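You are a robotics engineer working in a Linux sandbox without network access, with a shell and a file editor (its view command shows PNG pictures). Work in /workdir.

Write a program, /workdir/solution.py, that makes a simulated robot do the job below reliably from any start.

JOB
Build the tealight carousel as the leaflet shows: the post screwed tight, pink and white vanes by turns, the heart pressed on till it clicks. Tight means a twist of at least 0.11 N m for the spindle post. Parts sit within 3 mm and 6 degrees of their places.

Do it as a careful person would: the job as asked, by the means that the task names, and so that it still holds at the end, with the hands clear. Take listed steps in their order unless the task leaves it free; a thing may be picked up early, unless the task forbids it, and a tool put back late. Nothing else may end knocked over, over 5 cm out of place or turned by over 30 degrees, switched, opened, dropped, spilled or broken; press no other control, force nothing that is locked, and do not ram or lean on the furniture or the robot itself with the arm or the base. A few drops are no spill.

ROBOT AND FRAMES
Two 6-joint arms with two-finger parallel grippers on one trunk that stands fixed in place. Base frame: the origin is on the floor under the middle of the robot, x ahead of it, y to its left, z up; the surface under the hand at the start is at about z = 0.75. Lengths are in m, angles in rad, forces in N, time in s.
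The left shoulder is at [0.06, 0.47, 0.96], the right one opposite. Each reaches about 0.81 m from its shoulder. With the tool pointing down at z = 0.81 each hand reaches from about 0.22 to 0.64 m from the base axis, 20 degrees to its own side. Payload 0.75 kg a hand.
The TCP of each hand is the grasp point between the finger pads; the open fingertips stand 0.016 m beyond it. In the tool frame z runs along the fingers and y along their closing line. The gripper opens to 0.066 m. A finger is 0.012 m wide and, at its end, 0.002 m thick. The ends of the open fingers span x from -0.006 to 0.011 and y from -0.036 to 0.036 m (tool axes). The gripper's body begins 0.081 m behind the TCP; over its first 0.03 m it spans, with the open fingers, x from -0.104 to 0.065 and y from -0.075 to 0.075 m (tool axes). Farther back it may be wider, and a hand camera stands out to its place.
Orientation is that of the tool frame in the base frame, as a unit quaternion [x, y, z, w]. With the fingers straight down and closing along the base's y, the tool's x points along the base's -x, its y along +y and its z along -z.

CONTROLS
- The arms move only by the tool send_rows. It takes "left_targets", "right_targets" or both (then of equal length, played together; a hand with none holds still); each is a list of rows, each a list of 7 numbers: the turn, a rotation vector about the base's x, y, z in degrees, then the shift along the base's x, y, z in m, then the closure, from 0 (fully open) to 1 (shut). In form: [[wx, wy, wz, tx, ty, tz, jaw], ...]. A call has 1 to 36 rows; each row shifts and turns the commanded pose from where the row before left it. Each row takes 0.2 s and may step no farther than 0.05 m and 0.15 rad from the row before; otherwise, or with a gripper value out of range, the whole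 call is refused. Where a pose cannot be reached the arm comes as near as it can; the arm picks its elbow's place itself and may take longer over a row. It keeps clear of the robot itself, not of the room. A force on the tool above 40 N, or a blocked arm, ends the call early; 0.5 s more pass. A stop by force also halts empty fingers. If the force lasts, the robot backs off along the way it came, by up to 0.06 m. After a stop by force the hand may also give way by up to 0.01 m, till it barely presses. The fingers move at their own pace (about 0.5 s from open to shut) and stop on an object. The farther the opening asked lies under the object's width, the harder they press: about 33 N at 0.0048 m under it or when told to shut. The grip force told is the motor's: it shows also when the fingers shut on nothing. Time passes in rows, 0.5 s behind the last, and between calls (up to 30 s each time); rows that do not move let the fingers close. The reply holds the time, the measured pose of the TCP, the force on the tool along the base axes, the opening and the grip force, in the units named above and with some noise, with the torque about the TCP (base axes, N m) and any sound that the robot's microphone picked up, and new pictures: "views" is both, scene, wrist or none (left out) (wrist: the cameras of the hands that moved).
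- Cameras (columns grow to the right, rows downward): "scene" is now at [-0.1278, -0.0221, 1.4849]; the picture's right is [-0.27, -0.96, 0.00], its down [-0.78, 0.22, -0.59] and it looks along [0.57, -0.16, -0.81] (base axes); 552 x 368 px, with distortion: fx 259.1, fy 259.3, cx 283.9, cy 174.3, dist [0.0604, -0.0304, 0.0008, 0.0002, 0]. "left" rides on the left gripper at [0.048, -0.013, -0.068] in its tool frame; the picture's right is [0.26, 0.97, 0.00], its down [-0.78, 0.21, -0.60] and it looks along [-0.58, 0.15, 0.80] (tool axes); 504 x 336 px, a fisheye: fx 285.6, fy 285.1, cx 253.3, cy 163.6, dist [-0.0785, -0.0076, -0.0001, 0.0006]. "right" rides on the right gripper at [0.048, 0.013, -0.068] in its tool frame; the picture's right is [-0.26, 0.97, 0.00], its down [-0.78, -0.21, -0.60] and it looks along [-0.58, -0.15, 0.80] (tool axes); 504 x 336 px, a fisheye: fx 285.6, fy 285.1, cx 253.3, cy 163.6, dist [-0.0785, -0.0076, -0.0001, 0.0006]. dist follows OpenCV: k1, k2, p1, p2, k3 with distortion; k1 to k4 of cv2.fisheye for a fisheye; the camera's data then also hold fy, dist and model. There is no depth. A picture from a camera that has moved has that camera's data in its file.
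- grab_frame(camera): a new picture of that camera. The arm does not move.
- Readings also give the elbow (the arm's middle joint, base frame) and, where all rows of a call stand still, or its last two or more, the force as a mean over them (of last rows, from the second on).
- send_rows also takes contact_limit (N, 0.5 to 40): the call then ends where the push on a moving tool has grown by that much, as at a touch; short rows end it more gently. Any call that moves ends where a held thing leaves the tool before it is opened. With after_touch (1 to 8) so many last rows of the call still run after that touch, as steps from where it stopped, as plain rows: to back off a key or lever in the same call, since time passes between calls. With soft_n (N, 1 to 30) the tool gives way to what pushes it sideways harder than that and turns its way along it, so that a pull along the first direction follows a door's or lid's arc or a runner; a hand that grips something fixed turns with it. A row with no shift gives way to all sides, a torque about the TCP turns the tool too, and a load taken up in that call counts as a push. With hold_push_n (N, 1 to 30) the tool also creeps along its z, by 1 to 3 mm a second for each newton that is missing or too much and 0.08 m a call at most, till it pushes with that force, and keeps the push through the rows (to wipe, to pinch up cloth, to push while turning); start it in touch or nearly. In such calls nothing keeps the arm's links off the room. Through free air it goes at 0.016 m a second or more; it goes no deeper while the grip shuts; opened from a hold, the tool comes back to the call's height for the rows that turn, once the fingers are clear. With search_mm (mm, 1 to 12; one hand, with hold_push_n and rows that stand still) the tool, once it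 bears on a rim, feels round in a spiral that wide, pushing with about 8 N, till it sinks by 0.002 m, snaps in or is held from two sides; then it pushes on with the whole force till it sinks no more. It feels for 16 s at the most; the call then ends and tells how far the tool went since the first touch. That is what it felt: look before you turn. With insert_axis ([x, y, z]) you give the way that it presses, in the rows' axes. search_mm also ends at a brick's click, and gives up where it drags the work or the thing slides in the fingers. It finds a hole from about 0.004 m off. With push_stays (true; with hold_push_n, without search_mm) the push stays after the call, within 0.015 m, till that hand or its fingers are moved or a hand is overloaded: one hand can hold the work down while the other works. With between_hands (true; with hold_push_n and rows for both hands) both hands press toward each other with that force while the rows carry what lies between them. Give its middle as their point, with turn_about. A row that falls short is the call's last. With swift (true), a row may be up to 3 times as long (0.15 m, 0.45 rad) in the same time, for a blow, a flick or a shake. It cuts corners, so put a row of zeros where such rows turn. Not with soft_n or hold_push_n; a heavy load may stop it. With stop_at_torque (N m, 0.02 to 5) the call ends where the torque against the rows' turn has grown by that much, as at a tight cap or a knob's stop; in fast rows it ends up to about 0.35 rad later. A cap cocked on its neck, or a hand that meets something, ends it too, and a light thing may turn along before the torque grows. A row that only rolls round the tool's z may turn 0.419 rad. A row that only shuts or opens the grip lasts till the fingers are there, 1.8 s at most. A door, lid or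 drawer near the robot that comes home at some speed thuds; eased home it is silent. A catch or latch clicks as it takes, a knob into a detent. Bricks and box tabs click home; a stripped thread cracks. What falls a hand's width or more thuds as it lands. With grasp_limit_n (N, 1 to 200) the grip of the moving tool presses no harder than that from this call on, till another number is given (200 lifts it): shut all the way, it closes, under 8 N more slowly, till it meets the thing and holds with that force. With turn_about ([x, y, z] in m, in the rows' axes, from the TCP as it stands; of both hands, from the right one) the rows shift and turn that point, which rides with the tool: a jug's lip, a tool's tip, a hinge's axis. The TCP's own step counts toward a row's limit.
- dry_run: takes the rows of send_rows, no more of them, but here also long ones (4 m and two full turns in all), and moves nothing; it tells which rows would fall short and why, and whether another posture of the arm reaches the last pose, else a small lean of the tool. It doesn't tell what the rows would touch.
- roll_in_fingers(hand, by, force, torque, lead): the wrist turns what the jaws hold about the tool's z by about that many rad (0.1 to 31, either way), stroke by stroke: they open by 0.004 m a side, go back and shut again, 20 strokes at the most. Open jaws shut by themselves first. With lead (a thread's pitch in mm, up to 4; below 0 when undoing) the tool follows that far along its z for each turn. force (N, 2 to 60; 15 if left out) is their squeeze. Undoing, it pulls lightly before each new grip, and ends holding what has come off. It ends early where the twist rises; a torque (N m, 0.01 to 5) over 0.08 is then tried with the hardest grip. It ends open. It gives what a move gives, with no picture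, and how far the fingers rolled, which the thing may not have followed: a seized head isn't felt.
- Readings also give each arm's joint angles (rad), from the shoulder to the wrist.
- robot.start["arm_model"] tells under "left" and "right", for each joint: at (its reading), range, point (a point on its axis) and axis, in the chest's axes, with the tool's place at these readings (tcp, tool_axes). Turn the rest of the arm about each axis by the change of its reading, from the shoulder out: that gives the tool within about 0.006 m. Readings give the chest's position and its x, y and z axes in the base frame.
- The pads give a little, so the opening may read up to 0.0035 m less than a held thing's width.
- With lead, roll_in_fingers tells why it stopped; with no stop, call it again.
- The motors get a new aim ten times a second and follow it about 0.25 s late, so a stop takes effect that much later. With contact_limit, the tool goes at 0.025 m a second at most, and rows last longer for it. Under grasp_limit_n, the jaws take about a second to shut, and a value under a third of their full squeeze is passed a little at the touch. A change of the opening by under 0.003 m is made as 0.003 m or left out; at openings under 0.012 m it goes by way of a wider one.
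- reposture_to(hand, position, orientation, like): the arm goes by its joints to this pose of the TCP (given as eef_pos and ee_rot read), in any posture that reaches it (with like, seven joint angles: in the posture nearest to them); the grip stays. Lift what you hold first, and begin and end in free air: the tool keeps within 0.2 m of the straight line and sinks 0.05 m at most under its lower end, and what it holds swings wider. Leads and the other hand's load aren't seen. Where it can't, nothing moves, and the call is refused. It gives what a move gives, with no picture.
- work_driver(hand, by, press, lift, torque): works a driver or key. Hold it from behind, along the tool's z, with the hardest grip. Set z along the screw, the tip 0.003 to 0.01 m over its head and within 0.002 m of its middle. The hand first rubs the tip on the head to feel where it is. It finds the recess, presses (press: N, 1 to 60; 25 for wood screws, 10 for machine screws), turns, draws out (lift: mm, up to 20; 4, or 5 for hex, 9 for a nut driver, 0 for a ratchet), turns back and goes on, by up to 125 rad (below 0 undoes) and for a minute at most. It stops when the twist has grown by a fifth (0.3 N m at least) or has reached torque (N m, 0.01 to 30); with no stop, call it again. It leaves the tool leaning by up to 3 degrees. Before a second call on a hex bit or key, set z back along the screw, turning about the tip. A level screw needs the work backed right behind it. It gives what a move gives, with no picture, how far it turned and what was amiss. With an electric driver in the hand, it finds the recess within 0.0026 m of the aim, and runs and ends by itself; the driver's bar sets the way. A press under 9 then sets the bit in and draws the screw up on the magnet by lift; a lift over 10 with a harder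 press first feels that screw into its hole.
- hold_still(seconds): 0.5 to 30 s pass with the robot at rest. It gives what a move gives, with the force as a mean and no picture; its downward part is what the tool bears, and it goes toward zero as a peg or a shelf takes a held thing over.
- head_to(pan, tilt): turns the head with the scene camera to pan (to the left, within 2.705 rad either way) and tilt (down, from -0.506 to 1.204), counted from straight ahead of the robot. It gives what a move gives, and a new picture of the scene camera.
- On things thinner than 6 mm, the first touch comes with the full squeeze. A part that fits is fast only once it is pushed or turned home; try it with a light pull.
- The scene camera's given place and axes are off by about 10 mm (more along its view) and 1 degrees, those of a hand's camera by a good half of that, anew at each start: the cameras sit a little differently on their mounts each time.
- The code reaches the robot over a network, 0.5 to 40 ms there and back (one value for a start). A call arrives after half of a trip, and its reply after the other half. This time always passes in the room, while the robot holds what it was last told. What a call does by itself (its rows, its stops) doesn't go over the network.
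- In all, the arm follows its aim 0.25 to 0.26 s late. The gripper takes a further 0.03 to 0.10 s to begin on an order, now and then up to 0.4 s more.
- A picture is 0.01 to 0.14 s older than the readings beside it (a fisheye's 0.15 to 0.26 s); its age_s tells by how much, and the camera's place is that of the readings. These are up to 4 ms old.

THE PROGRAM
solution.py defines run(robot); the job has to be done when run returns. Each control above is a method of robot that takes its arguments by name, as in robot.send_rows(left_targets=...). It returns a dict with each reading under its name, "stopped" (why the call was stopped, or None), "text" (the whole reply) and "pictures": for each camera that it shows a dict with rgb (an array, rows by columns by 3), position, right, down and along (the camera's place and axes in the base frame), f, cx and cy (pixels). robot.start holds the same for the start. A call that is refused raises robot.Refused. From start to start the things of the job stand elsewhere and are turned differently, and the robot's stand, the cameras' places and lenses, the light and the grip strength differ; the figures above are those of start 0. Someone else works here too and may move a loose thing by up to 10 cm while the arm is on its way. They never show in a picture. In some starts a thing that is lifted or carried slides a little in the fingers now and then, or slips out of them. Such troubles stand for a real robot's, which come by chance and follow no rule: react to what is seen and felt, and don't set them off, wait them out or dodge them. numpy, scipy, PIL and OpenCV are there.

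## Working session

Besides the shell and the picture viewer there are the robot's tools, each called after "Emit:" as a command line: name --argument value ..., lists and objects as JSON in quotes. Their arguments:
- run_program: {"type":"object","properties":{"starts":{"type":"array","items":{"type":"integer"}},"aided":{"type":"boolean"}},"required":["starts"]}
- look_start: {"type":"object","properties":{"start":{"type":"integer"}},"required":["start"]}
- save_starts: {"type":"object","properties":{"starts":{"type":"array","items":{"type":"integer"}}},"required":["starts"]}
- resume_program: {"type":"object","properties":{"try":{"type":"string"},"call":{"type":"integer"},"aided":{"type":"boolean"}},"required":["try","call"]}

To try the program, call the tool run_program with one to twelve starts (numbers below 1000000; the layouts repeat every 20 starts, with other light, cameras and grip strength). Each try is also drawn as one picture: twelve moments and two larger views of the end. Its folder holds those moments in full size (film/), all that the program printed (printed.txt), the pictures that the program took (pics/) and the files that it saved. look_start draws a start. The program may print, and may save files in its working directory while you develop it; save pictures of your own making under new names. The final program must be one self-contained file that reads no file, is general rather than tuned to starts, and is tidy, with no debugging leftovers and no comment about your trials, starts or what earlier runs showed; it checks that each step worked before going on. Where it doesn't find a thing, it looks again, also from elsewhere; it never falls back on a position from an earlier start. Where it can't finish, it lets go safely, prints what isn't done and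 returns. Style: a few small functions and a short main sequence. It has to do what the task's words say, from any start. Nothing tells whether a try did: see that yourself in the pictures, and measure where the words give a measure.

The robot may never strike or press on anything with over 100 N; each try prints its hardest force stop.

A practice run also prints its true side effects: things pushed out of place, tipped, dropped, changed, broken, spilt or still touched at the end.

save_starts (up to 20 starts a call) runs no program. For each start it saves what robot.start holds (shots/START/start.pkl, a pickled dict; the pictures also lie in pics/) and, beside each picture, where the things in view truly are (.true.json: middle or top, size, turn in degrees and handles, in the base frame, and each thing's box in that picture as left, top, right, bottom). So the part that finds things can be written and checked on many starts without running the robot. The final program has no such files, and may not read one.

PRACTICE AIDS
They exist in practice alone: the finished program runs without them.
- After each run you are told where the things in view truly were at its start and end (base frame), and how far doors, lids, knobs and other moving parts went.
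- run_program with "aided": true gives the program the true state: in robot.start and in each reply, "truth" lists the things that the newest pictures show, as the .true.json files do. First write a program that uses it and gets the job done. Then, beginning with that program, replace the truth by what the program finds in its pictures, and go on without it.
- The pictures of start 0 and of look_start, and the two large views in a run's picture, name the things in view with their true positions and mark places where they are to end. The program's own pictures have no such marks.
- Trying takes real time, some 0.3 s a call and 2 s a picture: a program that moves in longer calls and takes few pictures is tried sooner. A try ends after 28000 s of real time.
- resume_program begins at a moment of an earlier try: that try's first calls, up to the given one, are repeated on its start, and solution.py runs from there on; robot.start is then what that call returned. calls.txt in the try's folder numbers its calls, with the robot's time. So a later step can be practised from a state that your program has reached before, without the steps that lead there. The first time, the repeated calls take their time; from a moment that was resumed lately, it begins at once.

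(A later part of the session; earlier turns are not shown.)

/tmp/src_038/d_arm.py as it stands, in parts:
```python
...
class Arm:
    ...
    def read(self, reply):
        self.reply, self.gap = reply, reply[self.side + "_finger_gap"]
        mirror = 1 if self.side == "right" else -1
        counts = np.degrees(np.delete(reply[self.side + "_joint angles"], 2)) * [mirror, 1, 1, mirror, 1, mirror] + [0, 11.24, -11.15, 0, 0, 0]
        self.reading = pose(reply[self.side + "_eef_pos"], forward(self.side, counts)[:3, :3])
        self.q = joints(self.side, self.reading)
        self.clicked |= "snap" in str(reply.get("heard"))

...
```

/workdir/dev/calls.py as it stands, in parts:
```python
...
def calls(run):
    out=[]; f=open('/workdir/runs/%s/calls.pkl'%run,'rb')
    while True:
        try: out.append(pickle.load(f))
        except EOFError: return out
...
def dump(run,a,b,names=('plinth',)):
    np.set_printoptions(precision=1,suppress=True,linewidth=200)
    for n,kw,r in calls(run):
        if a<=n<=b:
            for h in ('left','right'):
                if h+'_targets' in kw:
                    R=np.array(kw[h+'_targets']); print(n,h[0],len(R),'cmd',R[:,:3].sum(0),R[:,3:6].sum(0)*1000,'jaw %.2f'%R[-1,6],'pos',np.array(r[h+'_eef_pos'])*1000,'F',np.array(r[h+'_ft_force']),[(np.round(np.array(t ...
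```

```bash
cd /workdir; cat src/i_steps.py src/j_main.py; cat dev/driver.py dev/build.py
```

```text
# ---------------------------------------------------------------- the leaflet's steps

POST_SET, POST_HOME = shift(z=28.8 * MM), shift(z=21.5 * MM)
HUB_HOME, HEART_HOME = shift(z=97.7 * MM), shift(z=24.1 * MM)


def vacant(base, seats, parts):
    return [seat for seat in seats if all(np.linalg.norm((base.pose @ seat - part.pose)[:3, 3]) > 0.01 for part in parts)]


def engage(cell, name, base, seats, depth, choose=None):
    """Brings a part of this name into the mouth of a seat, unless one was left there. Returns it, still held, and the seat."""
    for part in cell.loose(name):
        if part.begun:
            take_hold(cell, part, part.begun)
            return part, part.begun.to
    part, carry = prepare(cell, name, seats)
    seat = choose(carry.to) if choose else inverse(base.pose) @ carry.to
    pick(cell, part, carry)
    insert(cell, part, base, seat, depth)
    return part, seat


def seat_tealight(cell):
    """Lets a tealight go just over a ring. One that catches on the ring is taken up and aimed more to its low side."""
    rings = vacant(cell.plinth, RINGS, cell.fitted("tealight"))
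    tealight, carry = prepare(cell, "tealight", [cell.plinth.pose @ ring @ yaw for ring in rings for yaw in about(0, 20)])
    seat = inverse(cell.plinth.pose) @ carry.to
    pick(cell, tealight, carry)
    hover(cell, tealight, cell.plinth, seat, 6.4 * MM)
    above = shift(z=8.5 * MM) @ seat
    for _ in range(5):
        align(cell, tealight, cell.plinth, above, 0.45)
        if leave(cell, tealight, cell.plinth, seat):
            return
        above = shift(*5.5 * MM * tealight.at[:2, 2]) @ above
        close_in(tealight, carry.arm, carry.grasp, tealight.pose @ carry.grasp.tool)
        carry.arm.line(shift(z=0.012) @ carry.arm.pose, free=False)
    raise Trouble("the tealight does not sit in its ring")


def stand_post(cell):
    post, seat = engage(cell, "post", cell.plinth, [cell.plinth.pose @ POST_SET @ yaw for yaw in about(0, 15)], 4.5 * MM)
    push_home(cell, post, cell.plinth, seat)


def arc(arm, centre, hold, start, end):
    """The joint angles that take a hold round an upright axis."""
    azimuths = np.linspace(start, end, int(abs(end - start) / 6) + 2)[1:]
    return [arm.calibration.joints(pose(centre) @ turn("z", azimuth) @ hold) for azimuth in azimuths]


def window(arm, centre, hold):
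    """The first and last azimuth at which the arm can keep a hold round an upright axis."""
    azimuths = heading(centre - arm.shoulder) + np.arange(-60, 61, 5)
    fair = azimuths[strain(arm.calibration.rough_joints(np.array([pose(centre) @ turn("z", a) @ hold for a in azimuths]))) < 3]
    return (fair[0], fair[-1]) if len(fair) else (0, 0)


COLLAR = pinches((2, 0, 81), 24.2, LEVEL, [45])[0]


def stroke(cell, arm, post, start, end, force, look=False):
    """Goes back with open fingers, measures the post if asked to, grips its collar and turns it."""
    arm.grip(COLLAR.width + 12 * MM)
    views = cell.look(arm) if look else []
    arm.swing(arc(arm, post.pose[:3, 3], COLLAR.tool, heading(arm.pose[:3, 2]), start))
    if look:
        views += cell.look(arm)
        insist(cell, views, cell.plinth, SLACK["plinth"])
        insist(cell, views, post, SLACK["post"])
    centre = post.pose[:3, 3]
    arm.trim(pose(centre) @ turn("z", start) @ COLLAR.tool, TIP, (1.2, 2), 2)
    arm.grip(0, force)
    if abs(arm.gap - COLLAR.width) > 3 * MM or arm.reply[arm.side + "_gripper_force"] < force - 5:
        raise Trouble("the fingers do not hold the post")
    note("  stroke", force, arm.reply[arm.side + "_gripper_force"], post.at[:3, 3] * 1000, arm.gap, truth(cell, "post"), truth(cell, "plinth"))  # dev
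    arm.swing(arc(arm, centre, COLLAR.tool, start, end), free=False, rest=False)


def screw_post(cell):
    """Runs the post down with a light grip till it sinks no more, then tightens it with a grip that slips at about 0.2 N m."""
    post = cell.fitted("post")[0]
    arm = max(cell.arms.values(), key=lambda arm: np.ptp(window(arm, post.pose[:3, 3], COLLAR.tool)))
    end, start = window(arm, post.pose[:3, 3], COLLAR.tool)
    middle, height = (start + end) / 2, np.inf
    cell.park(cell.other(arm))
    arm.grip(COLLAR.width + 12 * MM)
    tool = pose(post.pose[:3, 3]) @ turn("z", middle) @ COLLAR.tool
    cell.travel(arm, tool @ shift(z=-0.04))
    arm.line(tool)
    for _ in range(10):
        stroke(cell, arm, post, start, end, 7, look=True)
        if height - 0.5 * MM < post.at[2, 3] < POST_HOME[2, 3] + MM:
            break
        height = post.at[2, 3]
        for _ in range(int(380 / (start - end))):
            stroke(cell, arm, post, start, end, 7)
    else:
        raise Trouble("the post does not screw down")
    for _ in range(2):
        stroke(cell, arm, post, middle + 20, middle - 20, 20)
    back_off(arm)
    note("SCREWED", truth(cell, "post"), truth(cell, "plinth"))  # dev
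    checkpoint(cell, "screwed")  # dev


def set_hub(cell):
    """The hub is set so that a hole faces each arm as nearly as can be."""
    post = cell.fitted("post")[0]
    between = turn("z", np.mean([heading(post.middle - arm.shoulder) for arm in cell.arms.values()]))
    hub, seat = engage(cell, "hub", post, [pose(post.pose[:3, 3]) @ HUB_HOME @ between @ yaw for yaw in about(30, 60)], 39.5 * MM)
    push_home(cell, hub, post, seat)


PUSHER = pose([-0.07, 0, 0.008]) @ aim(0, 45) @ pose(-TIP)


def spin(cell, hub, degrees):
    """Turns the rotor by up to so many degrees, by pushing one of its vanes with the shut fingertips."""
    way, centre, options = np.sign(degrees), hub.pose[:3, 3], []
    for arm, vane in itertools.product(cell.arms.values(), cell.fitted(*VANE_NAMES)):
        first, last = window(arm, centre, PUSHER)
        start = wrap(heading(-vane.pose[:3, 0]) - 30 * way)
        if first - 5 <= start <= last + 5:
            options.append((min(abs(degrees) + 10, way * ((last if way > 0 else first) - start)), arm, start))
    reach, arm, start = max(options, key=lambda option: option[0], default=(0, None, 0))
    if reach < 15:
        raise Trouble("no vane is in reach to turn the rotor by")
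    cell.park(cell.other(arm))
    arm.grip(0)
    tool, end = pose(centre) @ turn("z", start) @ PUSHER, start + way * reach
    cell.travel(arm, tool @ shift(z=-0.055))
    arm.line(tool)
    arm.swing([q for q in arc(arm, centre, PUSHER, start, end) for _ in range(2)] + arc(arm, centre, PUSHER, end, end - 10 * way))
    hub.put(pose(centre) @ turn("z", way * (reach - 10)) @ pose(-centre) @ hub.pose, hub.on)
    arm.line(arm.pose @ shift(z=-0.055))
    arm.grip(OPEN)
    note("spun", arm.side, degrees, start, reach, heading(hub.pose[:3, 0]))  # dev
    watch(cell, arm, hub.middle, [1, 0, 0], distances=(0.2, 0.24))
    find_rotor(cell, cell.look(arm), hub)
    note("spun to", heading(hub.pose[:3, 0]), truth(cell, "hub"))  # dev
    checkpoint(cell, "spun")  # dev


def find_rotor(cell, views, hub):
    """Finds out how the rotor stands, by its vanes first and then by the hub."""
    yaws = np.array([turn("z", yaw) for yaw in sorted(range(-51, 52, 3), key=abs)])
    scores = sum(coverage(views, part.shape, hub.pose @ yaws @ part.at) for part in cell.parts if part.on is hub)
    hub.at = hub.at @ yaws[np.argmax(scores)]
    insist(cell, views, hub, SLACK["hub"])


def vane_seats(cell, centre):
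    """Where a vane sits when it points at a shoulder: there the pushes of that arm do not turn the hub."""
    return [pose(centre) @ turn("z", heading(arm.shoulder - centre)) @ SOCKETS[0] for arm in cell.arms.values()]


def present(cell, hub, holes, seat):
    """Turns the rotor till one of the holes stands near the seat, keeping a vane on the near side to turn it by."""
    vanes = cell.fitted(*VANE_NAMES)

    def way(hole):
        return wrap(heading(seat[:3, 0]) - heading((hub.pose @ hole)[:3, 0]))

    def effort(hole):
        return abs(way(hole)) + 9 * max(min((abs(wrap(heading(-vane.pose[:3, 0]) + way(hole))) for vane in vanes), default=0) - 90, 0)

    for _ in range(7):
        hole = min(holes, key=effort)
        if not vanes or abs(way(hole)) < 16:
            return hole
        spin(cell, hub, way(hole))
    raise Trouble("the rotor does not stay where it is turned")


def fit_vane(cell, name):
    """Pink vanes go into every other hole, white ones into the rest."""
    hub, vanes = cell.fitted("hub")[0], cell.fitted(*VANE_NAMES)
    holes = vacant(hub, SOCKETS, vanes)
    if vanes and name == "pink vane":
        holes = [hole for hole in holes if abs(angle(hole[:3, 0], vanes[0].at[:3, 0]) - 120) < 30]
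    vane, hole = engage(cell, name, hub, vane_seats(cell, hub.pose[:3, 3]), 13 * MM, partial(present, cell, hub, holes))
    push_home(cell, vane, hub, hole)


def heart_seats(cell, centre):
    return [pose(centre) @ pose(rotation=cell.plinth.pose[:3, :3]) @ HEART_HOME @ yaw for yaw in about(90, 180)]


def press_heart(cell):
    """Presses the heart on ever harder till it clicks, and checks that it is down once the fingers are off it."""
    hub = cell.fitted("hub")[0]
    for arm in cell.arms.values():
        arm.clicked = False
    heart, seat = engage(cell, "heart", hub, heart_seats(cell, hub.pose[:3, 3]), 15 * MM)
    arm = heart.on
    for _ in range(3):
        bear_down(heart, (2, 5, 8, 11, 13, 15, 17, 20), lambda: arm.clicked)
        if leave(cell, heart, hub, seat, within=1.1 if arm.clicked else 0.5):
            return
        arm.clicked = False
        close_in(heart, arm, heart.grasp, heart.pose @ heart.grasp.tool)
    raise Trouble("the heart does not click home")


def make_room(cell):
    """Moves aside the vanes and the heart where the growing carousel would keep the hands from them."""
    centre = (cell.plinth.pose @ POST_HOME @ HUB_HOME)[:3, 3]
    for part in cell.loose(*LAST_PARTS):
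        goals = (heart_seats if part.kind.name == "heart" else vane_seats)(cell, centre)
        for _ in range(3):
            if plan(cell, part, goals) or not free_up(cell, part):
                break


# ---------------------------------------------------------------- starting afresh after trouble

def put_aside(cell, part):
    """Puts the held part on the board as it is held."""
    arm, grasp = part.on, part.grasp
    poses = np.array([at @ rolled(roll) for roll in part.kind.rolls for at in resting_places(cell, part)])
    gap = min(grasp.width + 11 * MM, OPEN)
    costs = hold_costs(poses, arm, grasp, gap, np.full(len(poses), 2 * MM)) + np.arange(len(poses)) / len(poses)
    for k in np.argsort(costs)[:np.isfinite(costs).sum()]:
        if graspable(cell, part, poses[k], arm, grasp, gap, 3 * MM, rotor=True):
            return lay_down(cell, part, poses[k])
    raise Trouble("there is no room to put the %s down" % part.kind.name)


def free_hands(cell):
    """Puts down what a hand still holds and takes the hands into free air."""
    for part in [part for part in cell.parts if part.held]:
        arm = part.on
        arm.grip(0, part.kind.force)
        if arm.gap < 0.3 * part.grasp.width:
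            cell.parts.remove(part)
        elif part.begun:
            let_go(part, cell.plinth if part.kind.name not in LAST_PARTS else cell.fitted("hub")[0])
        else:
            arm.line(shift(z=0.05) @ arm.pose, free=False)
            sight(cell, cell.look(arm), part, *IN_HAND, spread(5, 15))
            put_aside(cell, part)
    for arm in cell.arms.values():
        if cell.leeway(arm, arm.pose, 0.013) < 0.012:
            back_off(arm)


def find_plinth(cell, views):
    plinth = cell.plinth
    if not sight(cell, views, plinth, SLACK["plinth"]):
        rough = search(lambda poses: coverage(views, PLINTH, poses), plinth.pose, spread((50, 50, 0.1), 0.01), 6, 120)
        fits = [fit(views, PLINTH, rough @ turn("z", yaw), spread((6, 6, 0.1), (0.05, 0.05, 8)), (16, 12, 8, 5, 3, 2)) for yaw in range(-45, 45, 15)]
        plinth.put(max(fits, key=lambda found: found.support).pose)
        insist(cell, views, plinth, SLACK["plinth"])


def take_stock(cell):
    """Finds out anew where everything is. What is not found is looked for again from other places."""
    first, views = not cell.parts, []
    for arm in cell.arms.values():
        arm.calibration.loosen()
    for round_ in range(3):
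        fresh = cell.survey(variety=round_ > 0 or not first)
        views += fresh
        if round_ == 0:
            cell.parts = cell.parts or [cell.plinth]
            find_plinth(cell, views)
            for hub in cell.fitted("hub"):
                find_rotor(cell, views, hub)
            cell.parts = [cell.plinth] + [part for part in cell.parts[1:] if part.fitted or on_plinth(cell, part) and sight(cell, views, part, spread(3, 6))]
        for view in fresh:
            view.screens += [(part.shape, part.pose) for part in cell.parts if part.fitted]
        cell.parts += find_parts(views, cell.parts)
        note("stock", round_, len(cell.parts), [(p.kind.name, np.round(p.middle[:2] * 1000).tolist(), round(p.found[1].support, 2)) for p in cell.parts if not p.fitted and hasattr(p, "found")])  # dev
        if len(cell.parts) == sum(kind.count for kind in KINDS.values()):
            break
    checkpoint(cell, "stock")  # dev


# ---------------------------------------------------------------- the main sequence

STEPS = ([("a tealight in its ring", seat_tealight)] * 4
         + [("room round the plinth", make_room), ("the post on its stud", stand_post), ("the post screwed tight", screw_post),
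            ("the hub on the spindle", set_hub)]
         + [("a " + name + " in the hub", partial(fit_vane, name=name)) for name in VANE_NAMES for _ in range(3)]
         + [("the heart pressed on", press_heart)])


def build(cell, steps):
    """Works through the steps. After any trouble it frees the hands, looks at everything anew and takes the step again."""
    for _ in range(20):
        try:
            free_hands(cell)
            take_stock(cell)
            while steps:
                note("STEP", steps[0][0])  # dev
                steps[0][1](cell)
                steps.pop(0)
            return
        except (Trouble, cell.robot.Refused) as trouble:
            print("Starting over with %s: %s" % (steps[0][0], trouble))
            note("TROUBLE", trouble, traceback.format_exc().replace("\n", " | ")[-900:])  # dev
            checkpoint(cell, "trouble")  # dev
            for arm in cell.arms.values():
                arm.mishaps.append(arm.q)


def withdraw(cell):
    """Lets go of everything and takes the hands clear."""
    for action in (free_hands, *[lambda cell, arm=arm: (arm.grip(OPEN), cell.park(arm)) for arm in cell.arms.values()]):
        try:
            action(cell)
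        except (Trouble, cell.robot.Refused) as trouble:
            print("While withdrawing:", trouble)


def run(robot):
    cell, steps = Cell(robot), list(STEPS)
    build(cell, steps)
    withdraw(cell)
    print("Not done: " + "; ".join(name for name, _ in steps) if steps else "The carousel is built.")
exec(open('/workdir/dev/wrap.py').read())
_run = run
PEND = {}
def inject(n):
    """emulated slips: the fingers open in mid carry"""
    global pick
    rng = np.random.default_rng(n); _pick = pick; _send = Arm.send
    def pick(cell, part, carry):
        PEND.clear()
        if rng.random() < DROP.get(part.kind.name.split()[-1], 0):
            PEND.update(part=part, phase=rng.choice([1, 2, 3], p=[0.3, 0.5, 0.2]), count=0)
        _pick(cell, part, carry)
    def send(self, commands, **options):
        if PEND and PEND['part'].on is self and len(commands) > 3 and not options:
            PEND['count'] += 1
            if PEND['count'] == PEND['phase']:
                part, phase = PEND['part'], PEND['phase']; PEND.clear()
                k = max(1, int(len(commands) * rng.uniform(0.3, 1)))
                _send(self, commands[:k]); jaw = self.jaw
                at = part.middle * 1000
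                self.jaw = max(0, 1 - (self.gap + 0.01) / OPEN); _send(self, [self.command] * 4)
                self.jaw = jaw; _send(self, [self.command] * 4)
                self.relax()
                note('DROPPED', part.kind.name, 'phase', phase, at, 'gap', self.gap)
                raise Trouble('it slipped out')
        return _send(self, commands, **options)
    Arm.send = send
_find_parts = find_parts
def find_parts(views, known):
    found = _find_parts(views, known)
    pickle.dump(([(v.key, v.pose, [(round(s.gapmm), a) for s, a in v.screens if hasattr(s, 'gapmm')]) for v in views],
                 [(p.kind.name, p.pose, p.fitted) for p in known], [(p.kind.name, p.pose) for p in found], ROBOT.last.get('truth')), open('stock_%d.pkl' % ROBOT.n, 'wb'))
    return found
_take_stock = take_stock
MISSING = [0]
class Enough(Exception): pass
def take_stock(cell):
    _take_stock(cell)
    if len(cell.parts) < 14:
        note('MISSING', [k.name for k in KINDS.values() if sum(p.kind is k for p in cell.parts) < k.count])
        MISSING[0] += 1
        if DROP and MISSING[0] > 1: raise Enough
def run(robot):
    n = int(os.getcwd().split('start')[-1])
    if n in SHORT:
        STEPS[:] = STEPS[4:8] + STEPS[-1:]
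    if DROP: inject(n)
    try: _run(Rec(robot))
    except Enough: print('gave up')
    note('END', [(t['name'], np.round(t['centre'], 4).tolist(), t['yaw'], t['tilt']) for t in ROBOT.last.get('truth', [])])
import glob,ast,builtins,sys,re
src=''.join(open(f).read() for f in sorted(glob.glob('/workdir/src/*.py')))
out=''.join(l for l in src.splitlines(True) if not l.rstrip().endswith('# dev'))
open('/workdir/final.py','w').write(out)
t=ast.parse(out); defined=set(dir(builtins)); used={}
for n in ast.walk(t):
    if isinstance(n,(ast.FunctionDef,ast.ClassDef)): defined.add(n.name)
    elif isinstance(n,ast.arg): defined.add(n.arg)
    elif isinstance(n,ast.alias): defined.add(n.asname or n.name)
    elif isinstance(n,ast.ExceptHandler) and n.name: defined.add(n.name)
    elif isinstance(n,ast.Name): (used.setdefault(n.id,0) if isinstance(n.ctx,ast.Load) else defined.add(n.id))
    elif isinstance(n,ast.Attribute): used.setdefault('.'+n.attr,0)
print('undefined',[u for u in used if u[0]!='.' and u not in defined])
print('unused',[d for d in defined-set(dir(builtins)) if d not in used and '.'+d not in used and not d.startswith('_') and d!='run'])
print(len(out.splitlines()),'lines; longest',max(map(len,out.splitlines())))
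```

```bash
cd /workdir; ls runs | tail -12; cat dev/lg.sh; cat dev/wrap.py; grep -n "spun\|STEP\|TROUBLE\|DROPPED\|DONE" runs/038_start73/log.txt | cut -c1-160 | tail -40
```

```text
035_start64
035_start65
036_start56
037_start56
038_start66
038_start67
038_start68
038_start69
038_start70
038_start71
038_start72
038_start73
#!/bin/bash
# lg.sh run from to [pattern]
awk -F'[][ ]' -v a=$2 -v b=$3 '$2>=a && $2<=b' /workdir/runs/$1/log.txt | grep -a "${4:-.}" | grep -a -v "${5:-  trim\|stock\|CHECKPOINT}" | sed 's/Traceback.*//; s/ sd \[.*//; s/  */ /g' | cut -c1-${W:-170} | sed 's/^\[\([0-9]*\) [0-9]*s [0-9]*r\]/\1/'
exec(open('/workdir/dev/lib.py').read())
T0=time.time()
def log(*a): print(*a,file=open('log.txt','a'))
ROBOT=None
def note(*a):
    log('[%d %.0fs %.0fr]'%(ROBOT.n,ROBOT.last['time'],time.time()-T0),*[np.round(x,2) if isinstance(x,np.ndarray) else (round(x,4) if isinstance(x,float) else x) for x in a])
NS=[0]
import traceback
def show(cell,views,part,found,shape):
    NS[0]+=1; os.makedirs('fits',exist_ok=True); d=difference(found.pose,part.pose)
    note('   fit %03d'%NS[0],part.kind.name,'sup %.2f n %d'%(found.support,found.count),d[:3]*1000,np.degrees(d[3:]).round(1),'sd',np.sqrt(np.diag(found.doubt))[:3]*1000)
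    scr=[(BOARD,np.eye(4))]+[(p.shape,p.pose) for p in cell.parts if p is not part]
    if views: pickle.dump(([(v.key,v.pose,[(round(s.gapmm),a) for s,a in v.screens if hasattr(s,'gapmm')]) for v in views],part.kind.name,part.pose,found.pose,[(p.kind.name,p.pose) for p in cell.parts if p is not part]),open('fits/%03d.pkl'%NS[0],'wb'))
    if views: cv2.imwrite('fits/%03d.jpg'%NS[0],np.hstack([draw(v,[(shape,found.pose)],3,(480,400),scr) for v in sorted(views,key=lambda v:np.linalg.norm(v.pose[:3,3]-part.middle)*(len(views)>4))[:4]]))
class Rec:
    """counts calls and keeps the replies"""
    def __init__(s,robot,n=0):
        global ROBOT; ROBOT=s
        s.r=robot; s.start=robot.start; s.Refused=robot.Refused; s.n=n; s.last=robot.start; s.truth={}
    def __getattr__(s,k):
        if k.startswith('__'): raise AttributeError(k)
        f=getattr(s.r,k)
        def g(*a,**kw):
            s.n+=1; r=f(*a,**kw)
            if 'time' in r: s.last=r
            if k=='send_rows': pickle.dump((s.n,kw,{x:y for x,y in r.items() if x not in('pictures','text')}),open('calls.pkl','ab'))
            if r.get('stopped'): note('STOPPED',r['stopped'])
            for key in r:
                if 'heard' in key and r[key]: note('SOUND',key,r[key])
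            return r
        return g
def checkpoint(cell,name=''):
    A={h:({k:v for k,v in a.__dict__.items() if k not in('robot','calibration','reply')},a.calibration.__dict__) for h,a in cell.arms.items()}
    P=[(p.kind.name,p.at,p.on and (p.on.side if p.held else cell.parts.index(p.on)),p.fitted,p.grasp) for p in cell.parts]
    P=[x[:4]+(x[4] and tuple(x[4]),) for x in P]
    pickle.dump((ROBOT.n,cell.board,A,P),open('ck_%d.pkl'%ROBOT.n,'wb')); note('CHECKPOINT',name)
def restore(robot,path):
    n,board,A,P=pickle.load(open(path,'rb')); cell=Cell.__new__(Cell); cell.robot=Rec(robot,n) if robot else None; cell.board=board; cell.arms={}
    for h,(a,c) in A.items():
        arm=cell.arms[h]=Arm.__new__(Arm); arm.__dict__.update(a); arm.robot=cell.robot; arm.reply=robot and robot.start
        arm.clicked=False; arm.mishaps=getattr(arm,'mishaps',[])
        if not hasattr(arm,'stray'): arm.stray=np.zeros(6); arm.unsure=np.pad(arm.unsure,((0,0),(0,1),(0,1)))
        arm.calibration=Calibration.__new__(Calibration); arm.calibration.__dict__.update(c)
    cell.parts=[]
    cell.parts=[Part(KINDS[x[0]],x[1]) for x in P]; cell.plinth=cell.parts[0]
    for p,(k,at,h,f,g) in zip(cell.parts,P): p.on=cell.parts[h] if isinstance(h,int) else cell.arms.get(h); p.fitted=f; p.grasp=g and Grasp(*g)
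    return cell
def truth(cell,name,reply=None):
    """true poses (board frame needs plinth centre) of things of that name in the last reply"""
    return [(t['centre'],t['yaw'],t['tilt']) for t in (reply or ROBOT.last).get('truth',[]) if name in t['name']]
def named(cell,name): return [p for p in cell.parts if p.kind.name==name]
def said(arm): return [l for l in arm.reply['text'].split('\n') if not l.startswith(('left_','right_','left joints','right joints','chest','head','time'))]
_hs=hand_shape
def hand_shape(g): s=_hs(g); s.gapmm=g; return s
_vi=View.__init__
def _vi2(self,picture,*a): _vi(self,picture,*a); self.key=(np.round(picture['position'],4).tolist(),int(picture['rgb'].sum()))
View.__init__=_vi2
def load_fit(d,k):
    V,name,prior,found,others=pickle.load(open(d+'/fits/%03d.pkl'%k,'rb')); out=[]; J={f:json.load(open(f)) for f in glob.glob(d+'/pics/*t.json')}
    for key,at,hands in V:
        for f,j in J.items():
            if np.allclose(j['position'],key[0],atol=2e-4):
                rgb=cv2.imread(f[:-4]+'png')[...,::-1].copy()
                if int(rgb.sum())==key[1]: out.append(View(dict(j,rgb=rgb),at,[(hand_shape(g),a) for g,a in hands])); break
    return out,KINDS[name],prior,found,[(BOARD,np.eye(4))]+[(KINDS[n].shape,a) for n,a in others]
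849:[930 1930s 2915r] DROPPED pink vane phase 2 [-130.27 -321.13   49.4 ] gap 0.0
850:[930 1930s 2915r] TROUBLE it slipped out ^^^^^^^^^^ |   File "/workdir/src/i_steps.py", line 19, in engage |     part, carry = prepare(cell, name, seats) | 
874:[971 2015s 3036r] STEP a pink vane in the hub
876:[978 2043s 3068r] spun right -123.7427 78.335 93.4504 -34.811
879:[980 2048s 3074r] spun to -31.6994 [([0.541, -0.014, 0.887], -92.0, 1)]
880:[980 2048s 3074r] CHECKPOINT spun
881:[987 2070s 3104r] spun left -43.4158 -2.0205 53.4158 -75.1151
884:[989 2076s 3112r] spun to -73.0973 [([0.541, -0.014, 0.887], -134.0, 1)]
885:[989 2076s 3112r] CHECKPOINT spun
899:[1007 2111s 3158r] DROPPED pink vane phase 2 [ -52.1  -163.98  142.58] gap 0.0
900:[1007 2111s 3158r] TROUBLE it slipped out dir/src/i_steps.py", line 22, in engage |     insert(cell, part, base, seat, depth) |     ~~~~~~^^^^^^^^^^^^^^^^^^
924:[1048 2194s 3282r] STEP a pink vane in the hub
993:[1129 2362s 3506r] spun left -92.6282 -43.9151 52.2968 -115.8865
996:[1131 2365s 3510r] spun to -112.8445 [([0.541, -0.014, 0.887], -173.0, 1)]
997:[1131 2365s 3510r] CHECKPOINT spun
998:[1131 2365s 3510r] TROUBLE no vane is in reach to turn the rotor by ack (most recent call last): |   File "/workdir/src/j_main.py", line 84, in build |     
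1021:[1168 2442s 3626r] STEP a pink vane in the hub
1023:[1168 2442s 3626r] TROUBLE no vane is in reach to turn the rotor by ack (most recent call last): |   File "/workdir/src/j_main.py", line 84, in build |    
1046:[1206 2531s 3745r] STEP a pink vane in the hub
1048:[1206 2531s 3745r] TROUBLE no vane is in reach to turn the rotor by ack (most recent call last): |   File "/workdir/src/j_main.py", line 84, in build |    
1072:[1246 2625s 3884r] STEP a pink vane in the hub
1074:[1246 2625s 3884r] TROUBLE no vane is in reach to turn the rotor by ack (most recent call last): |   File "/workdir/src/j_main.py", line 84, in build |    
1098:[1286 2719s 4041r] STEP a pink vane in the hub
1100:[1286 2719s 4041r] TROUBLE no vane is in reach to turn the rotor by ack (most recent call last): |   File "/workdir/src/j_main.py", line 84, in build |    
1123:[1324 2820s 4174r] STEP a pink vane in the hub
1125:[1324 2820s 4174r] TROUBLE no vane is in reach to turn the rotor by ack (most recent call last): |   File "/workdir/src/j_main.py", line 84, in build |    
1149:[1364 2922s 4303r] STEP a pink vane in the hub
1151:[1364 2922s 4303r] TROUBLE no vane is in reach to turn the rotor by ack (most recent call last): |   File "/workdir/src/j_main.py", line 84, in build |    
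1175:[1404 3017s 4412r] STEP a pink vane in the hub
1177:[1404 3017s 4412r] TROUBLE no vane is in reach to turn the rotor by ack (most recent call last): |   File "/workdir/src/j_main.py", line 84, in build |    
1201:[1444 3106s 4526r] STEP a pink vane in the hub
1203:[1444 3106s 4526r] TROUBLE no vane is in reach to turn the rotor by ack (most recent call last): |   File "/workdir/src/j_main.py", line 84, in build |    
1226:[1482 3185s 4630r] STEP a pink vane in the hub
1228:[1482 3185s 4630r] TROUBLE no vane is in reach to turn the rotor by ack (most recent call last): |   File "/workdir/src/j_main.py", line 84, in build |    
1252:[1522 3280s 4756r] STEP a pink vane in the hub
1254:[1522 3280s 4756r] TROUBLE no vane is in reach to turn the rotor by ack (most recent call last): |   File "/workdir/src/j_main.py", line 84, in build |    
1278:[1562 3365s 4869r] STEP a pink vane in the hub
1280:[1562 3365s 4869r] TROUBLE no vane is in reach to turn the rotor by ack (most recent call last): |   File "/workdir/src/j_main.py", line 84, in build |    
1304:[1602 3448s 4983r] STEP a pink vane in the hub
1306:[1602 3448s 4983r] TROUBLE no vane is in reach to turn the rotor by ack (most recent call last): |   File "/workdir/src/j_main.py", line 84, in build |    
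```

```bash
cd /workdir; cat dev/t52.py; export OMP_NUM_THREADS=1; python dev/t52.py runs/03[3458]_* 2>&1 | tail -50
```

```text
import glob,re,sys,numpy as np
for d in sorted(sum([glob.glob('/workdir/runs/%s_*'%a) for a in sys.argv[1:]],[])):
    held=None;k=0
    for l in open(d+'/log.txt'):
        if 'gripped' in l: held=re.search(r'gripped (.*?) (left|right)',l)[1]; k=0
        if any(x in l for x in ('laying',' lower',' feel','TROUBLE','DONE','NOT SEATED')): held=None
        m=re.search(r'fit (\d+) (.*?) sup (\S+) n (\d+) \[(.*?)\] \[(.*?)\]',l)
        if m and m[2]==held:
            t=np.array(m[5].split(),float); r=np.array(m[6].split(),float); k+=1
            if (np.linalg.norm(t)>2.2 or np.linalg.norm(r)>5) and not(held=='tealight' and (t[2]<-6 or k==1 and np.linalg.norm(r)<7)): print(d[-11:],l.split()[0],held,'k',k,m[3],m[4],t,r)
```

```bash
cd /workdir; cat dev/calls.py dev/t56.py dev/t57.py dev/lib.py; W=200 dev/lg.sh 038_start68 98 114 . "stock\|CHECK"
```

```text
import pickle,numpy as np
def calls(run):
    out=[]; f=open('/workdir/runs/%s/calls.pkl'%run,'rb')
    while True:
        try: out.append(pickle.load(f))
        except EOFError: return out
def moved(run,name,thr=0.0012):
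    last=None
    for n,kw,r in calls(run):
        for t in r.get('truth',[]):
            if name in t['name']:
                c=np.array(t['centre'])
                if last is None or np.linalg.norm(c-last[1])>thr or abs(t['yaw']-last[2])>1.5:
                    print(run,name,'between',last and last[0],n,c,t['yaw'],t['tilt']); last=[n,c,t['yaw']]
                last[0]=n
def dump(run,a,b,names=('plinth',)):
    np.set_printoptions(precision=1,suppress=True,linewidth=200)
    for n,kw,r in calls(run):
        if a<=n<=b:
            for h in ('left','right'):
                if h+'_targets' in kw:
                    R=np.array(kw[h+'_targets']); print(n,h[0],len(R),'cmd',R[:,:3].sum(0),R[:,3:6].sum(0)*1000,'jaw %.2f'%R[-1,6],'pos',np.array(r[h+'_eef_pos'])*1000,'F',np.array(r[h+'_ft_force']),[(np.round(np.array(t['centre'])*1000).astype(int).tolist(),t['tilt']) for t in r.get('truth',[]) if any(x in t['name'] for x in names)])
exec(open('/workdir/dev/calls.py').read())
import sys,re
for run in sys.argv[1:]:
    C={n:r for n,kw,r in calls(run)}
    for m in re.finditer(r'\[(\d+) .*DROPPED (.*?) phase (\d) \[(.*?)\]',open('/workdir/runs/%s/log.txt'%run).read()):
        n=int(m[1]); at=np.array(m[4].split(),float); 
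        pl=[t for k in sorted(C) if k<=n for t in C[k].get('truth',[]) if 'plinth' in t['name']][-1]['centre']; o=np.array([pl[0],pl[1],0.759])
        seen=[t for k in range(n,n+30) if k in C for t in C[k].get('truth',[]) if m[2] in t['name']]
        before=[t for k in range(n-60,n-6) if k in C for t in C[k].get('truth',[]) if m[2] in t['name']]
        new=[t for t in seen if all(np.linalg.norm(np.array(t['centre'])-b['centre'])>0.002 for b in before)] or seen
        t=new[-1] if new else None
        print(run[-2:],n,m[2],m[3],at.round(),'->',t and (((np.array(t['centre'])-o)*1000).round(),t['tilt']))
exec(open('/workdir/dev/wrap.py').read())
import sys
cell = restore(None, sys.argv[1])
part = [p for p in cell.parts if p.held][0]; holder = part.on; arm = cell.other(holder)
spot = part.pose[:3,3] - float(sys.argv[2]) * MM * UP; across = holder.eye - spot
print(part.kind.name, spot, holder.side, holder.q, angle(holder.pose[:3,2], -UP), heading(holder.pose[:3,2]), arm.shoulder)
for distances,tilts in (((0.16, 0.19, 0.23),(10, 22, 34, 46)),((0.28,0.34),(10,22,34,46,58))):
    tools = np.array([viewpoint(spot, aim(azimuth, tilt, roll), distance) for azimuth in range(0, 360, 15) for tilt in tilts for roll in (-30, 0, 30) for distance in distances])
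    eyes = (tools @ arm.calibration.lens())[:, :3, 3]
    ok = np.isfinite(strain(arm.calibration.rough_joints(tools)))
    screens = cell.bulk(holder, holder.pose)[:1]
    around = spot + 6 * MM * np.array([[1, 0, 0.3], [-1, 0, 0.3], [0, 1, 0.3], [0, -1, 0.3]])
    H = np.array([np.any([shape.hides(place(inverse(at), around), place(inverse(at), eyes[k]), 0) for shape, at in screens], 0).sum() for k in np.flatnonzero(ok)])
    L = np.array([cell.leeway(arm, tools[k], 0.016) for k in np.flatnonzero(ok)])
    print(ok.sum(), np.bincount(H), (L > 0.015).sum(), np.bincount(H[L > 0.015]))
import glob,pickle,time,json,os
for _f in sorted(glob.glob('/workdir/src/*.py')): exec(compile(open(_f).read(),_f,'exec'))
exec(open('/workdir/dev/plot.py').read())
np.set_printoptions(precision=3, suppress=True, linewidth=200)
def draw(view, items, scale=3, crop=None, screens=(), centre=None, flip=True, gamma=1.0):
    im = cv2.resize((255*(view.rgb/255)**gamma).astype(np.uint8)[..., ::-1], None, fx=scale, fy=scale, interpolation=cv2.INTER_CUBIC)
    allp=[]
    for k,(shape, at) in enumerate(items):
        seen = shape.outline((inverse(at) @ view.pose)[:3, 3]); P=place(at, shape.points[seen]); allp.append(view.project(P))
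        px = view.project(P[view.shows(P,screens)]) if len(P) else []
        for p in (np.array(px) + 0.5) * scale - 0.5:
            cv2.circle(im, tuple(int(x) for x in (p * 16).round()), 14, [(0,255,0),(0,0,255),(255,0,0),(0,255,255)][k%4 if len(items)<5 else 0], -1, cv2.LINE_AA, 4)
    if crop:
        c=(allp[0].min(0)+allp[0].max(0))/2*scale if centre is None else view.project(np.array(centre))*scale
        im=cv2.getRectSubPix(im,crop,(float(c[0]),float(c[1])))
    return np.ascontiguousarray(im[::-1,::-1]) if flip and view.fisheye else im
def cam(p): return pose(p['position'],Rotation.from_matrix(np.c_[p['right'],p['down'],p['along']]).as_matrix())
def rd(r,h): return pose(r[h+'_eef_pos'],Rotation.from_quat(r[h+'_ee_rot']).as_matrix())
100 reg right 0.92 377 [-0.2 -0.97 -0.36]
100 fit 022 tealight sup 1.00 n 50 [-1.95 1.36 1.26] [-1. 0.5 -0.1]
103 reg right 0.65 416 [ 0.78 -0.18 -0.07]
103 fit 023 tealight sup 1.00 n 50 [ 0.93 -2.5 0.12] [2.5 0.4 0. ]
103 fit 024 tealight sup 0.71 n 100 [ 0.91 1.4 -1.78] [ 0.2 -1.3 -0.2]
105 trim [ 0.5 -0.93 1.12] [ 0. 0.5 -1.1]
106 trim [-1.52 0.69 0.83] [ 3. 0.8 -2.9]
107 trim [-0.81 -0.6 -1.47] [ 0.9 0.6 -2.4]
108 trim [-0.29 -0.7 -0.86] [ 2.2 0.6 -1.1]
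109 gripped tealight right 0.0367 0.038 12.9 [-0.87 1.89 1.38 -0.95 0.77 -5.87]
111 reg right 0.66 368 [ 0.37 -0.31 -0.38]
111 fit 025 tealight sup 0.94 n 63 [0.04 0.17 0.72] [-1.4 0.6 -0. ]
112 STOPPED stopped in row 8 (right hand): the held thing left the tool; the commanded pose is now the measured one
113 relax [ 0.01 0.04 -0.17 -0.01 0.64 0.03] [-1.2 -0.6 -0.2] [-5. -3.7 -1.2]
113 TROUBLE the right arm was stopped in row 8 (right hand): the held thing left the tool; the commanded pose is now the measured one ^^^^^^^^^^^^^^^^^^^^^^^^^^^^^^^^^^^^^^^ | File "/workd
```

```bash
cd /workdir; export OMP_NUM_THREADS=1; python dev/t52.py 033 034 035 038 2>&1 | tail -60; python dev/t56.py 038_start{66..73}; cat runs/038_start68/printed.txt | head -30; python - <<'E'
exec(open('/workdir/dev/calls.py').read())
dump('038_start68',109,112,('tealight',))
E
```

```text
033_start41 [372 heart k 1 0.72 84 [-1.36  0.13  0.74] [ 5.   0.1 -1.3]
033_start44 [417 hub k 1 0.92 275 [0.79 1.25 1.71] [ 0.2 -0.  -0. ]
033_start44 [876 white vane k 1 0.92 107 [ 0.3  -1.16  2.83] [19.8  7.2  0.3]
033_start44 [1133 white vane k 1 0.92 106 [-0.07 -1.21  3.27] [20.4  8.2 -0.2]
033_start44 [1229 white vane k 1 0.89 107 [ 0.43 -0.93  3.12] [20.   8.2 -0.2]
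033_start44 [1368 white vane k 1 0.78 131 [ 0.47 -0.44  2.3 ] [-1.7 -4.8 -0.3]
033_start44 [1565 heart k 1 0.85 86 [-0.03  0.29  1.7 ] [-2.5  5.8 -1.2]
033_start45 [568 pink vane k 1 0.83 124 [-0.66 -0.99  2.68] [23.8 -8.8 -0.1]
034_start48 [144 tealight k 3 0.50 132 [ 1.    0.09 -5.32] [  1.1 -11.3  -0. ]
034_start48 [226 heart k 1 0.93 44 [0.09 0.1  1.21] [ 5.6 -0.1 -1.7]
034_start48 [798 white vane k 1 0.92 110 [0.03 0.92 2.13] [ 2.1 -3.1 -1.5]
034_start49 [93 tealight k 3 0.66 132 [-0.75  1.77 -5.31] [ 7.6  3.1 -0.3]
034_start49 [203 tealight k 5 0.75 132 [ 1.27 -0.47 -5.79] [-3.4 -9.2  0.5]
034_start49 [270 tealight k 3 0.58 132 [-1.07  2.46 -5.36] [ 5.1  7.2 -0.4]
034_start50 [761 white vane k 2 0.96 83 [0.31 1.45 2.16] [-1.2 -1.5  0.3]
034_start50 [838 white vane k 1 0.84 83 [ 0.08  0.25 -2.  ] [-5.3  3.7 -0.7]
034_start51 [89 tealight k 2 0.86 104 [ 1.92 -0.76 -1.07] [ 0.7 -1.1  0. ]
034_start51 [160 tealight k 4 0.64 132 [ 1.53  1.16 -5.01] [  6.2 -10.8   0. ]
034_start51 [759 white vane k 1 0.79 68 [ 0.35  3.49 -0.7 ] [-0.1  1.1  2.5]
034_start52 [137 tealight k 5 0.70 132 [-1.18 -0.73 -5.24] [3.6 4.5 0.3]
034_start52 [194 tealight k 2 0.82 98 [ 2.36  0.34 -1.97] [-2.8 -1.1  0.1]
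034_start52 [351 tealight k 2 0.83 103 [ 1.9   1.27 -1.67] [ 0.1 -0.8  0. ]
034_start53 [475 pink vane k 1 0.90 92 [ 0.97 -0.04 -2.33] [-1.8 -7.2 -0.9]
034_start53 [822 white vane k 1 0.84 88 [-1.09  5.23 -4.85] [-1.8  2.9  3.1]
035_start54 [179 tealight k 4 0.62 132 [ 2.32  2.59 -3.75] [  7.  -11.1  -0.5]
035_start54 [216 white vane k 1 0.85 86 [-0.05  0.39 -2.39] [ 5.4 -3.7 -1.1]
035_start54 [958 heart k 1 0.92 75 [ 0.17 -0.32  0.71] [-4.8 -5.3 -1.3]
035_start55 [122 tealight k 4 0.78 132 [-0.77  0.96 -5.77] [1.  8.3 0.3]
035_start55 [422 hub k 1 0.93 267 [2.52 3.55 1.19] [ 0.5 -0.5 -2.2]
035_start55 [519 pink vane k 2 0.99 90 [ 2.12 -1.67 -2.37] [ 2.6 -0.8  3.1]
035_start56 [115 tealight k 5 0.60 132 [-1.22 -0.55 -5.96] [-7.4  2.3 -0.2]
035_start56 [149 tealight k 3 0.63 132 [-0.14  2.02 -5.86] [ 8.6  2.2 -0.1]
035_start57 [942 heart k 2 0.68 173 [0.84 1.13 1.11] [ 1.3 -2.6  5. ]
035_start58 [183 heart k 2 0.77 48 [-0.43 -0.43 -1.4 ] [-4.8 -7.7  1.3]
035_start59 [148 tealight k 3 0.78 132 [-0.84 -0.71 -5.28] [-4.4  5.5 -0.3]
035_start59 [748 pink vane k 1 0.96 71 [-0.57  2.58  0.27] [3.4 1.4 2.1]
035_start61 [65 tealight k 2 0.66 85 [-0.21  0.68 -2.34] [ 1.2 -0.3  0. ]
035_start61 [96 tealight k 3 0.58 132 [ 0.35 -0.12 -5.17] [ 6.1  4.3 -0.1]
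035_start61 [116 tealight k 3 0.58 132 [ 0.25 -0.19 -4.88] [ 2.4  5.2 -0.4]
035_start61 [134 tealight k 3 0.66 132 [-0.06 -0.09 -5.33] [4.9 6.6 0.2]
035_start61 [659 pink vane k 1 0.95 73 [0.04 1.71 1.76] [ 6.1 -0.8  2.6]
035_start61 [1118 heart k 2 0.89 88 [ 0.19 -0.02 -5.45] [-2.   2.4 -0.2]
035_start63 [196 post k 2 0.67 462 [ 1.75 -1.29 -1.05] [ 0.1 -0.1 -0. ]
035_start63 [662 white vane k 1 0.75 70 [1.11 0.25 2.62] [0.4 0.2 0.8]
038_start66 [262 tealight k 2 0.77 103 [-1.97 -2.31  1.62] [-8.2  7.6  0. ]
038_start66 [275 tealight k 3 0.16 108 [ 5.5  -0.49  3.85] [-2.1  6.5  0.3]
038_start66 [277 tealight k 4 0.38 109 [ 6.17 -3.53 -0.39] [-8.3  1.9 -0.1]
038_start67 [949 white vane k 1 0.72 73 [-0.37  1.06  1.31] [6.  3.  0.6]
038_start69 [407 hub k 1 0.92 266 [-0.65 -0.5  -6.52] [-0.4  1.1 -0.1]
038_start70 [609 pink vane k 2 0.92 131 [1.67 1.62 0.37] [ 0.7 -0.1  3.2]
038_start71 [149 tealight k 5 0.64 132 [-1.52 -1.1  -5.2 ] [-1.1  7.9  0.1]
038_start72 [1178 white vane k 1 0.97 92 [0.95 0.73 2.52] [ 1.9 -4.6  0.9]
038_start73 [926 pink vane k 1 0.95 122 [-0.65  2.46  4.22] [ 1.7 -6.9  4.4]
66 123 tealight 2 [-35. -37.  64.] -> (array([-37., -38.,  31.]), 14)
67 537 pink vane 3 [-129.  201.   26.] -> (array([-129.,  203.,    7.]), 40)
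67 596 pink vane 3 [-128. -319.   14.] -> (array([-129., -319.,    7.]), 40)
67 997 heart 2 [-13. -36. 277.] -> (array([  19., -103.,   12.]), 76)
68 966 tealight 2 [ 35.  42. 104.] -> (array([38., 37., 27.]), 158)
69 503 hub 2 [ -1.   0. 199.] -> (array([  0.,   0., 128.]), 1)
70 436 pink vane 2 [   8. -132.  126.] -> (array([ -25., -111.,   12.]), 170)
70 496 pink vane 2 [-72. 291.  74.] -> (array([-127.,  246.,   12.]), 170)
70 551 pink vane 1 [-126.  245.   47.] -> (array([ -25., -111.,   12.]), 170)
70 631 pink vane 1 [110. 274.  34.] -> (array([104., 263.,   7.]), 40)
70 692 pink vane 2 [-130.  319.   86.] -> (array([-128.,  363.,    2.]), 23)
71 228 post 1 [ 89. 151. 110.] -> (array([ 91., 150.,  69.]), 0)
71 286 post 2 [ 65.  98. 119.] -> (array([-18., 138.,  12.]), 90)
72 98 tealight 1 [-154.  140.   32.] -> (array([-152.,  141.,   11.]), 0)
72 240 tealight 1 [-152.  141.   61.] -> (array([-38., -38.,  27.]), 0)
72 759 white vane 3 [-43. -37. 167.] -> (array([-134.,  -32.,    7.]), 40)
72 891 white vane 2 [-34.  79. 249.] -> (array([-46.,  98.,  19.]), 80)
72 999 white vane 2 [ 21. 129. 176.] -> (array([-20., 139.,  11.]), 75)
72 1126 white vane 1 [-21. 136.  61.] -> (array([-18., 142.,  11.]), 75)
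72 1217 white vane 2 [ 35. 209. 122.] -> (array([ 35., 227.,  11.]), 132)
72 1399 heart 3 [  1.  -2. 188.] -> (array([73., 14., 25.]), 79)
73 241 white vane 3 [ 109. -200.   33.] -> (array([ 104., -205.,   11.]), 75)
73 567 pink vane 1 [-131.  212.   55.] -> (array([-136.,  216.,    7.]), 40)
73 658 pink vane 1 [ -34. -171.   70.] -> (array([ -31., -145.,   12.]), 170)
73 766 pink vane 3 [ -13. -321.   31.] -> (array([  -8., -325.,   11.]), 75)
73 821 pink vane 1 [-126. -316.   61.] -> (array([-119., -312.,    7.]), 40)
73 930 pink vane 2 [-130. -321.   49.] -> (array([-129., -338.,    7.]), 40)
73 1007 pink vane 2 [ -52. -164.  143.] -> (array([ -20., -178.,   12.]), 170)
Starting over with a tealight in its ring: the right arm was stopped in row 8 (right hand): the held thing left the tool; the commanded pose is now the measured one
Starting over with a tealight in its ring: the left hand finds no place to look from
Starting over with a tealight in its ring: the tealight is not where it should be
Starting over with a tealight in its ring: the tealight is not where it should be
Starting over with a tealight in its ring: the tealight is not where it should be
Starting over with a tealight in its ring: the tealight is not where it should be
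Starting over with a tealight in its ring: the tealight is not where it should be
Starting over with a tealight in its ring: the tealight is not where it should be
Starting over with a tealight in its ring: the tealight or the plinth is not where it should be
Starting over with a tealight in its ring: the tealight is not where it should be
Starting over with a tealight in its ring: the tealight is not where it should be
Starting over with a tealight in its ring: the tealight is not where it should be
Starting over with a tealight in its ring: it slipped out
Starting over with a tealight in its ring: a tealight is missing
gave up
109 r 1 cmd [0. 0. 0.] [0. 0. 0.] jaw 1.00 pos [ 375.5 -199.   784.5] F [0.2 0.5 0.8] [([502, -27, 786], 0), ([337, 2, 767], 19), ([501, -103, 786], 0), ([377, -198, 771], 0)]
110 r 10 cmd [-0.1  0.1 -0.5] [ 0.5 -0.9 50. ] jaw 1.00 pos [ 375.6 -200.2  834.2] F [ 3.4  1.9 -0.7] [([502, -27, 786], 0), ([337, 2, 767], 19), ([501, -103, 786], 0), ([377, -198, 820], 0)]
111 r 1 cmd [0. 0. 0.] [0. 0. 0.] jaw 1.00 pos [ 375.6 -200.3  834.2] F [ 2.7  2.3 -2. ] [([502, -27, 786], 0), ([337, 2, 767], 19), ([501, -103, 786], 0), ([377, -198, 820], 0)]
112 r 14 cmd [ -1.   -2.5 -61.1] [202.5  97.3  14.4] jaw 1.00 pos [ 550.6 -115.4  867.6] F [-0.4 -1.   0.7] [([502, -27, 786], 0), ([337, 2, 767], 19), ([501, -103, 786], 0), ([469, -174, 770], 158)]
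```

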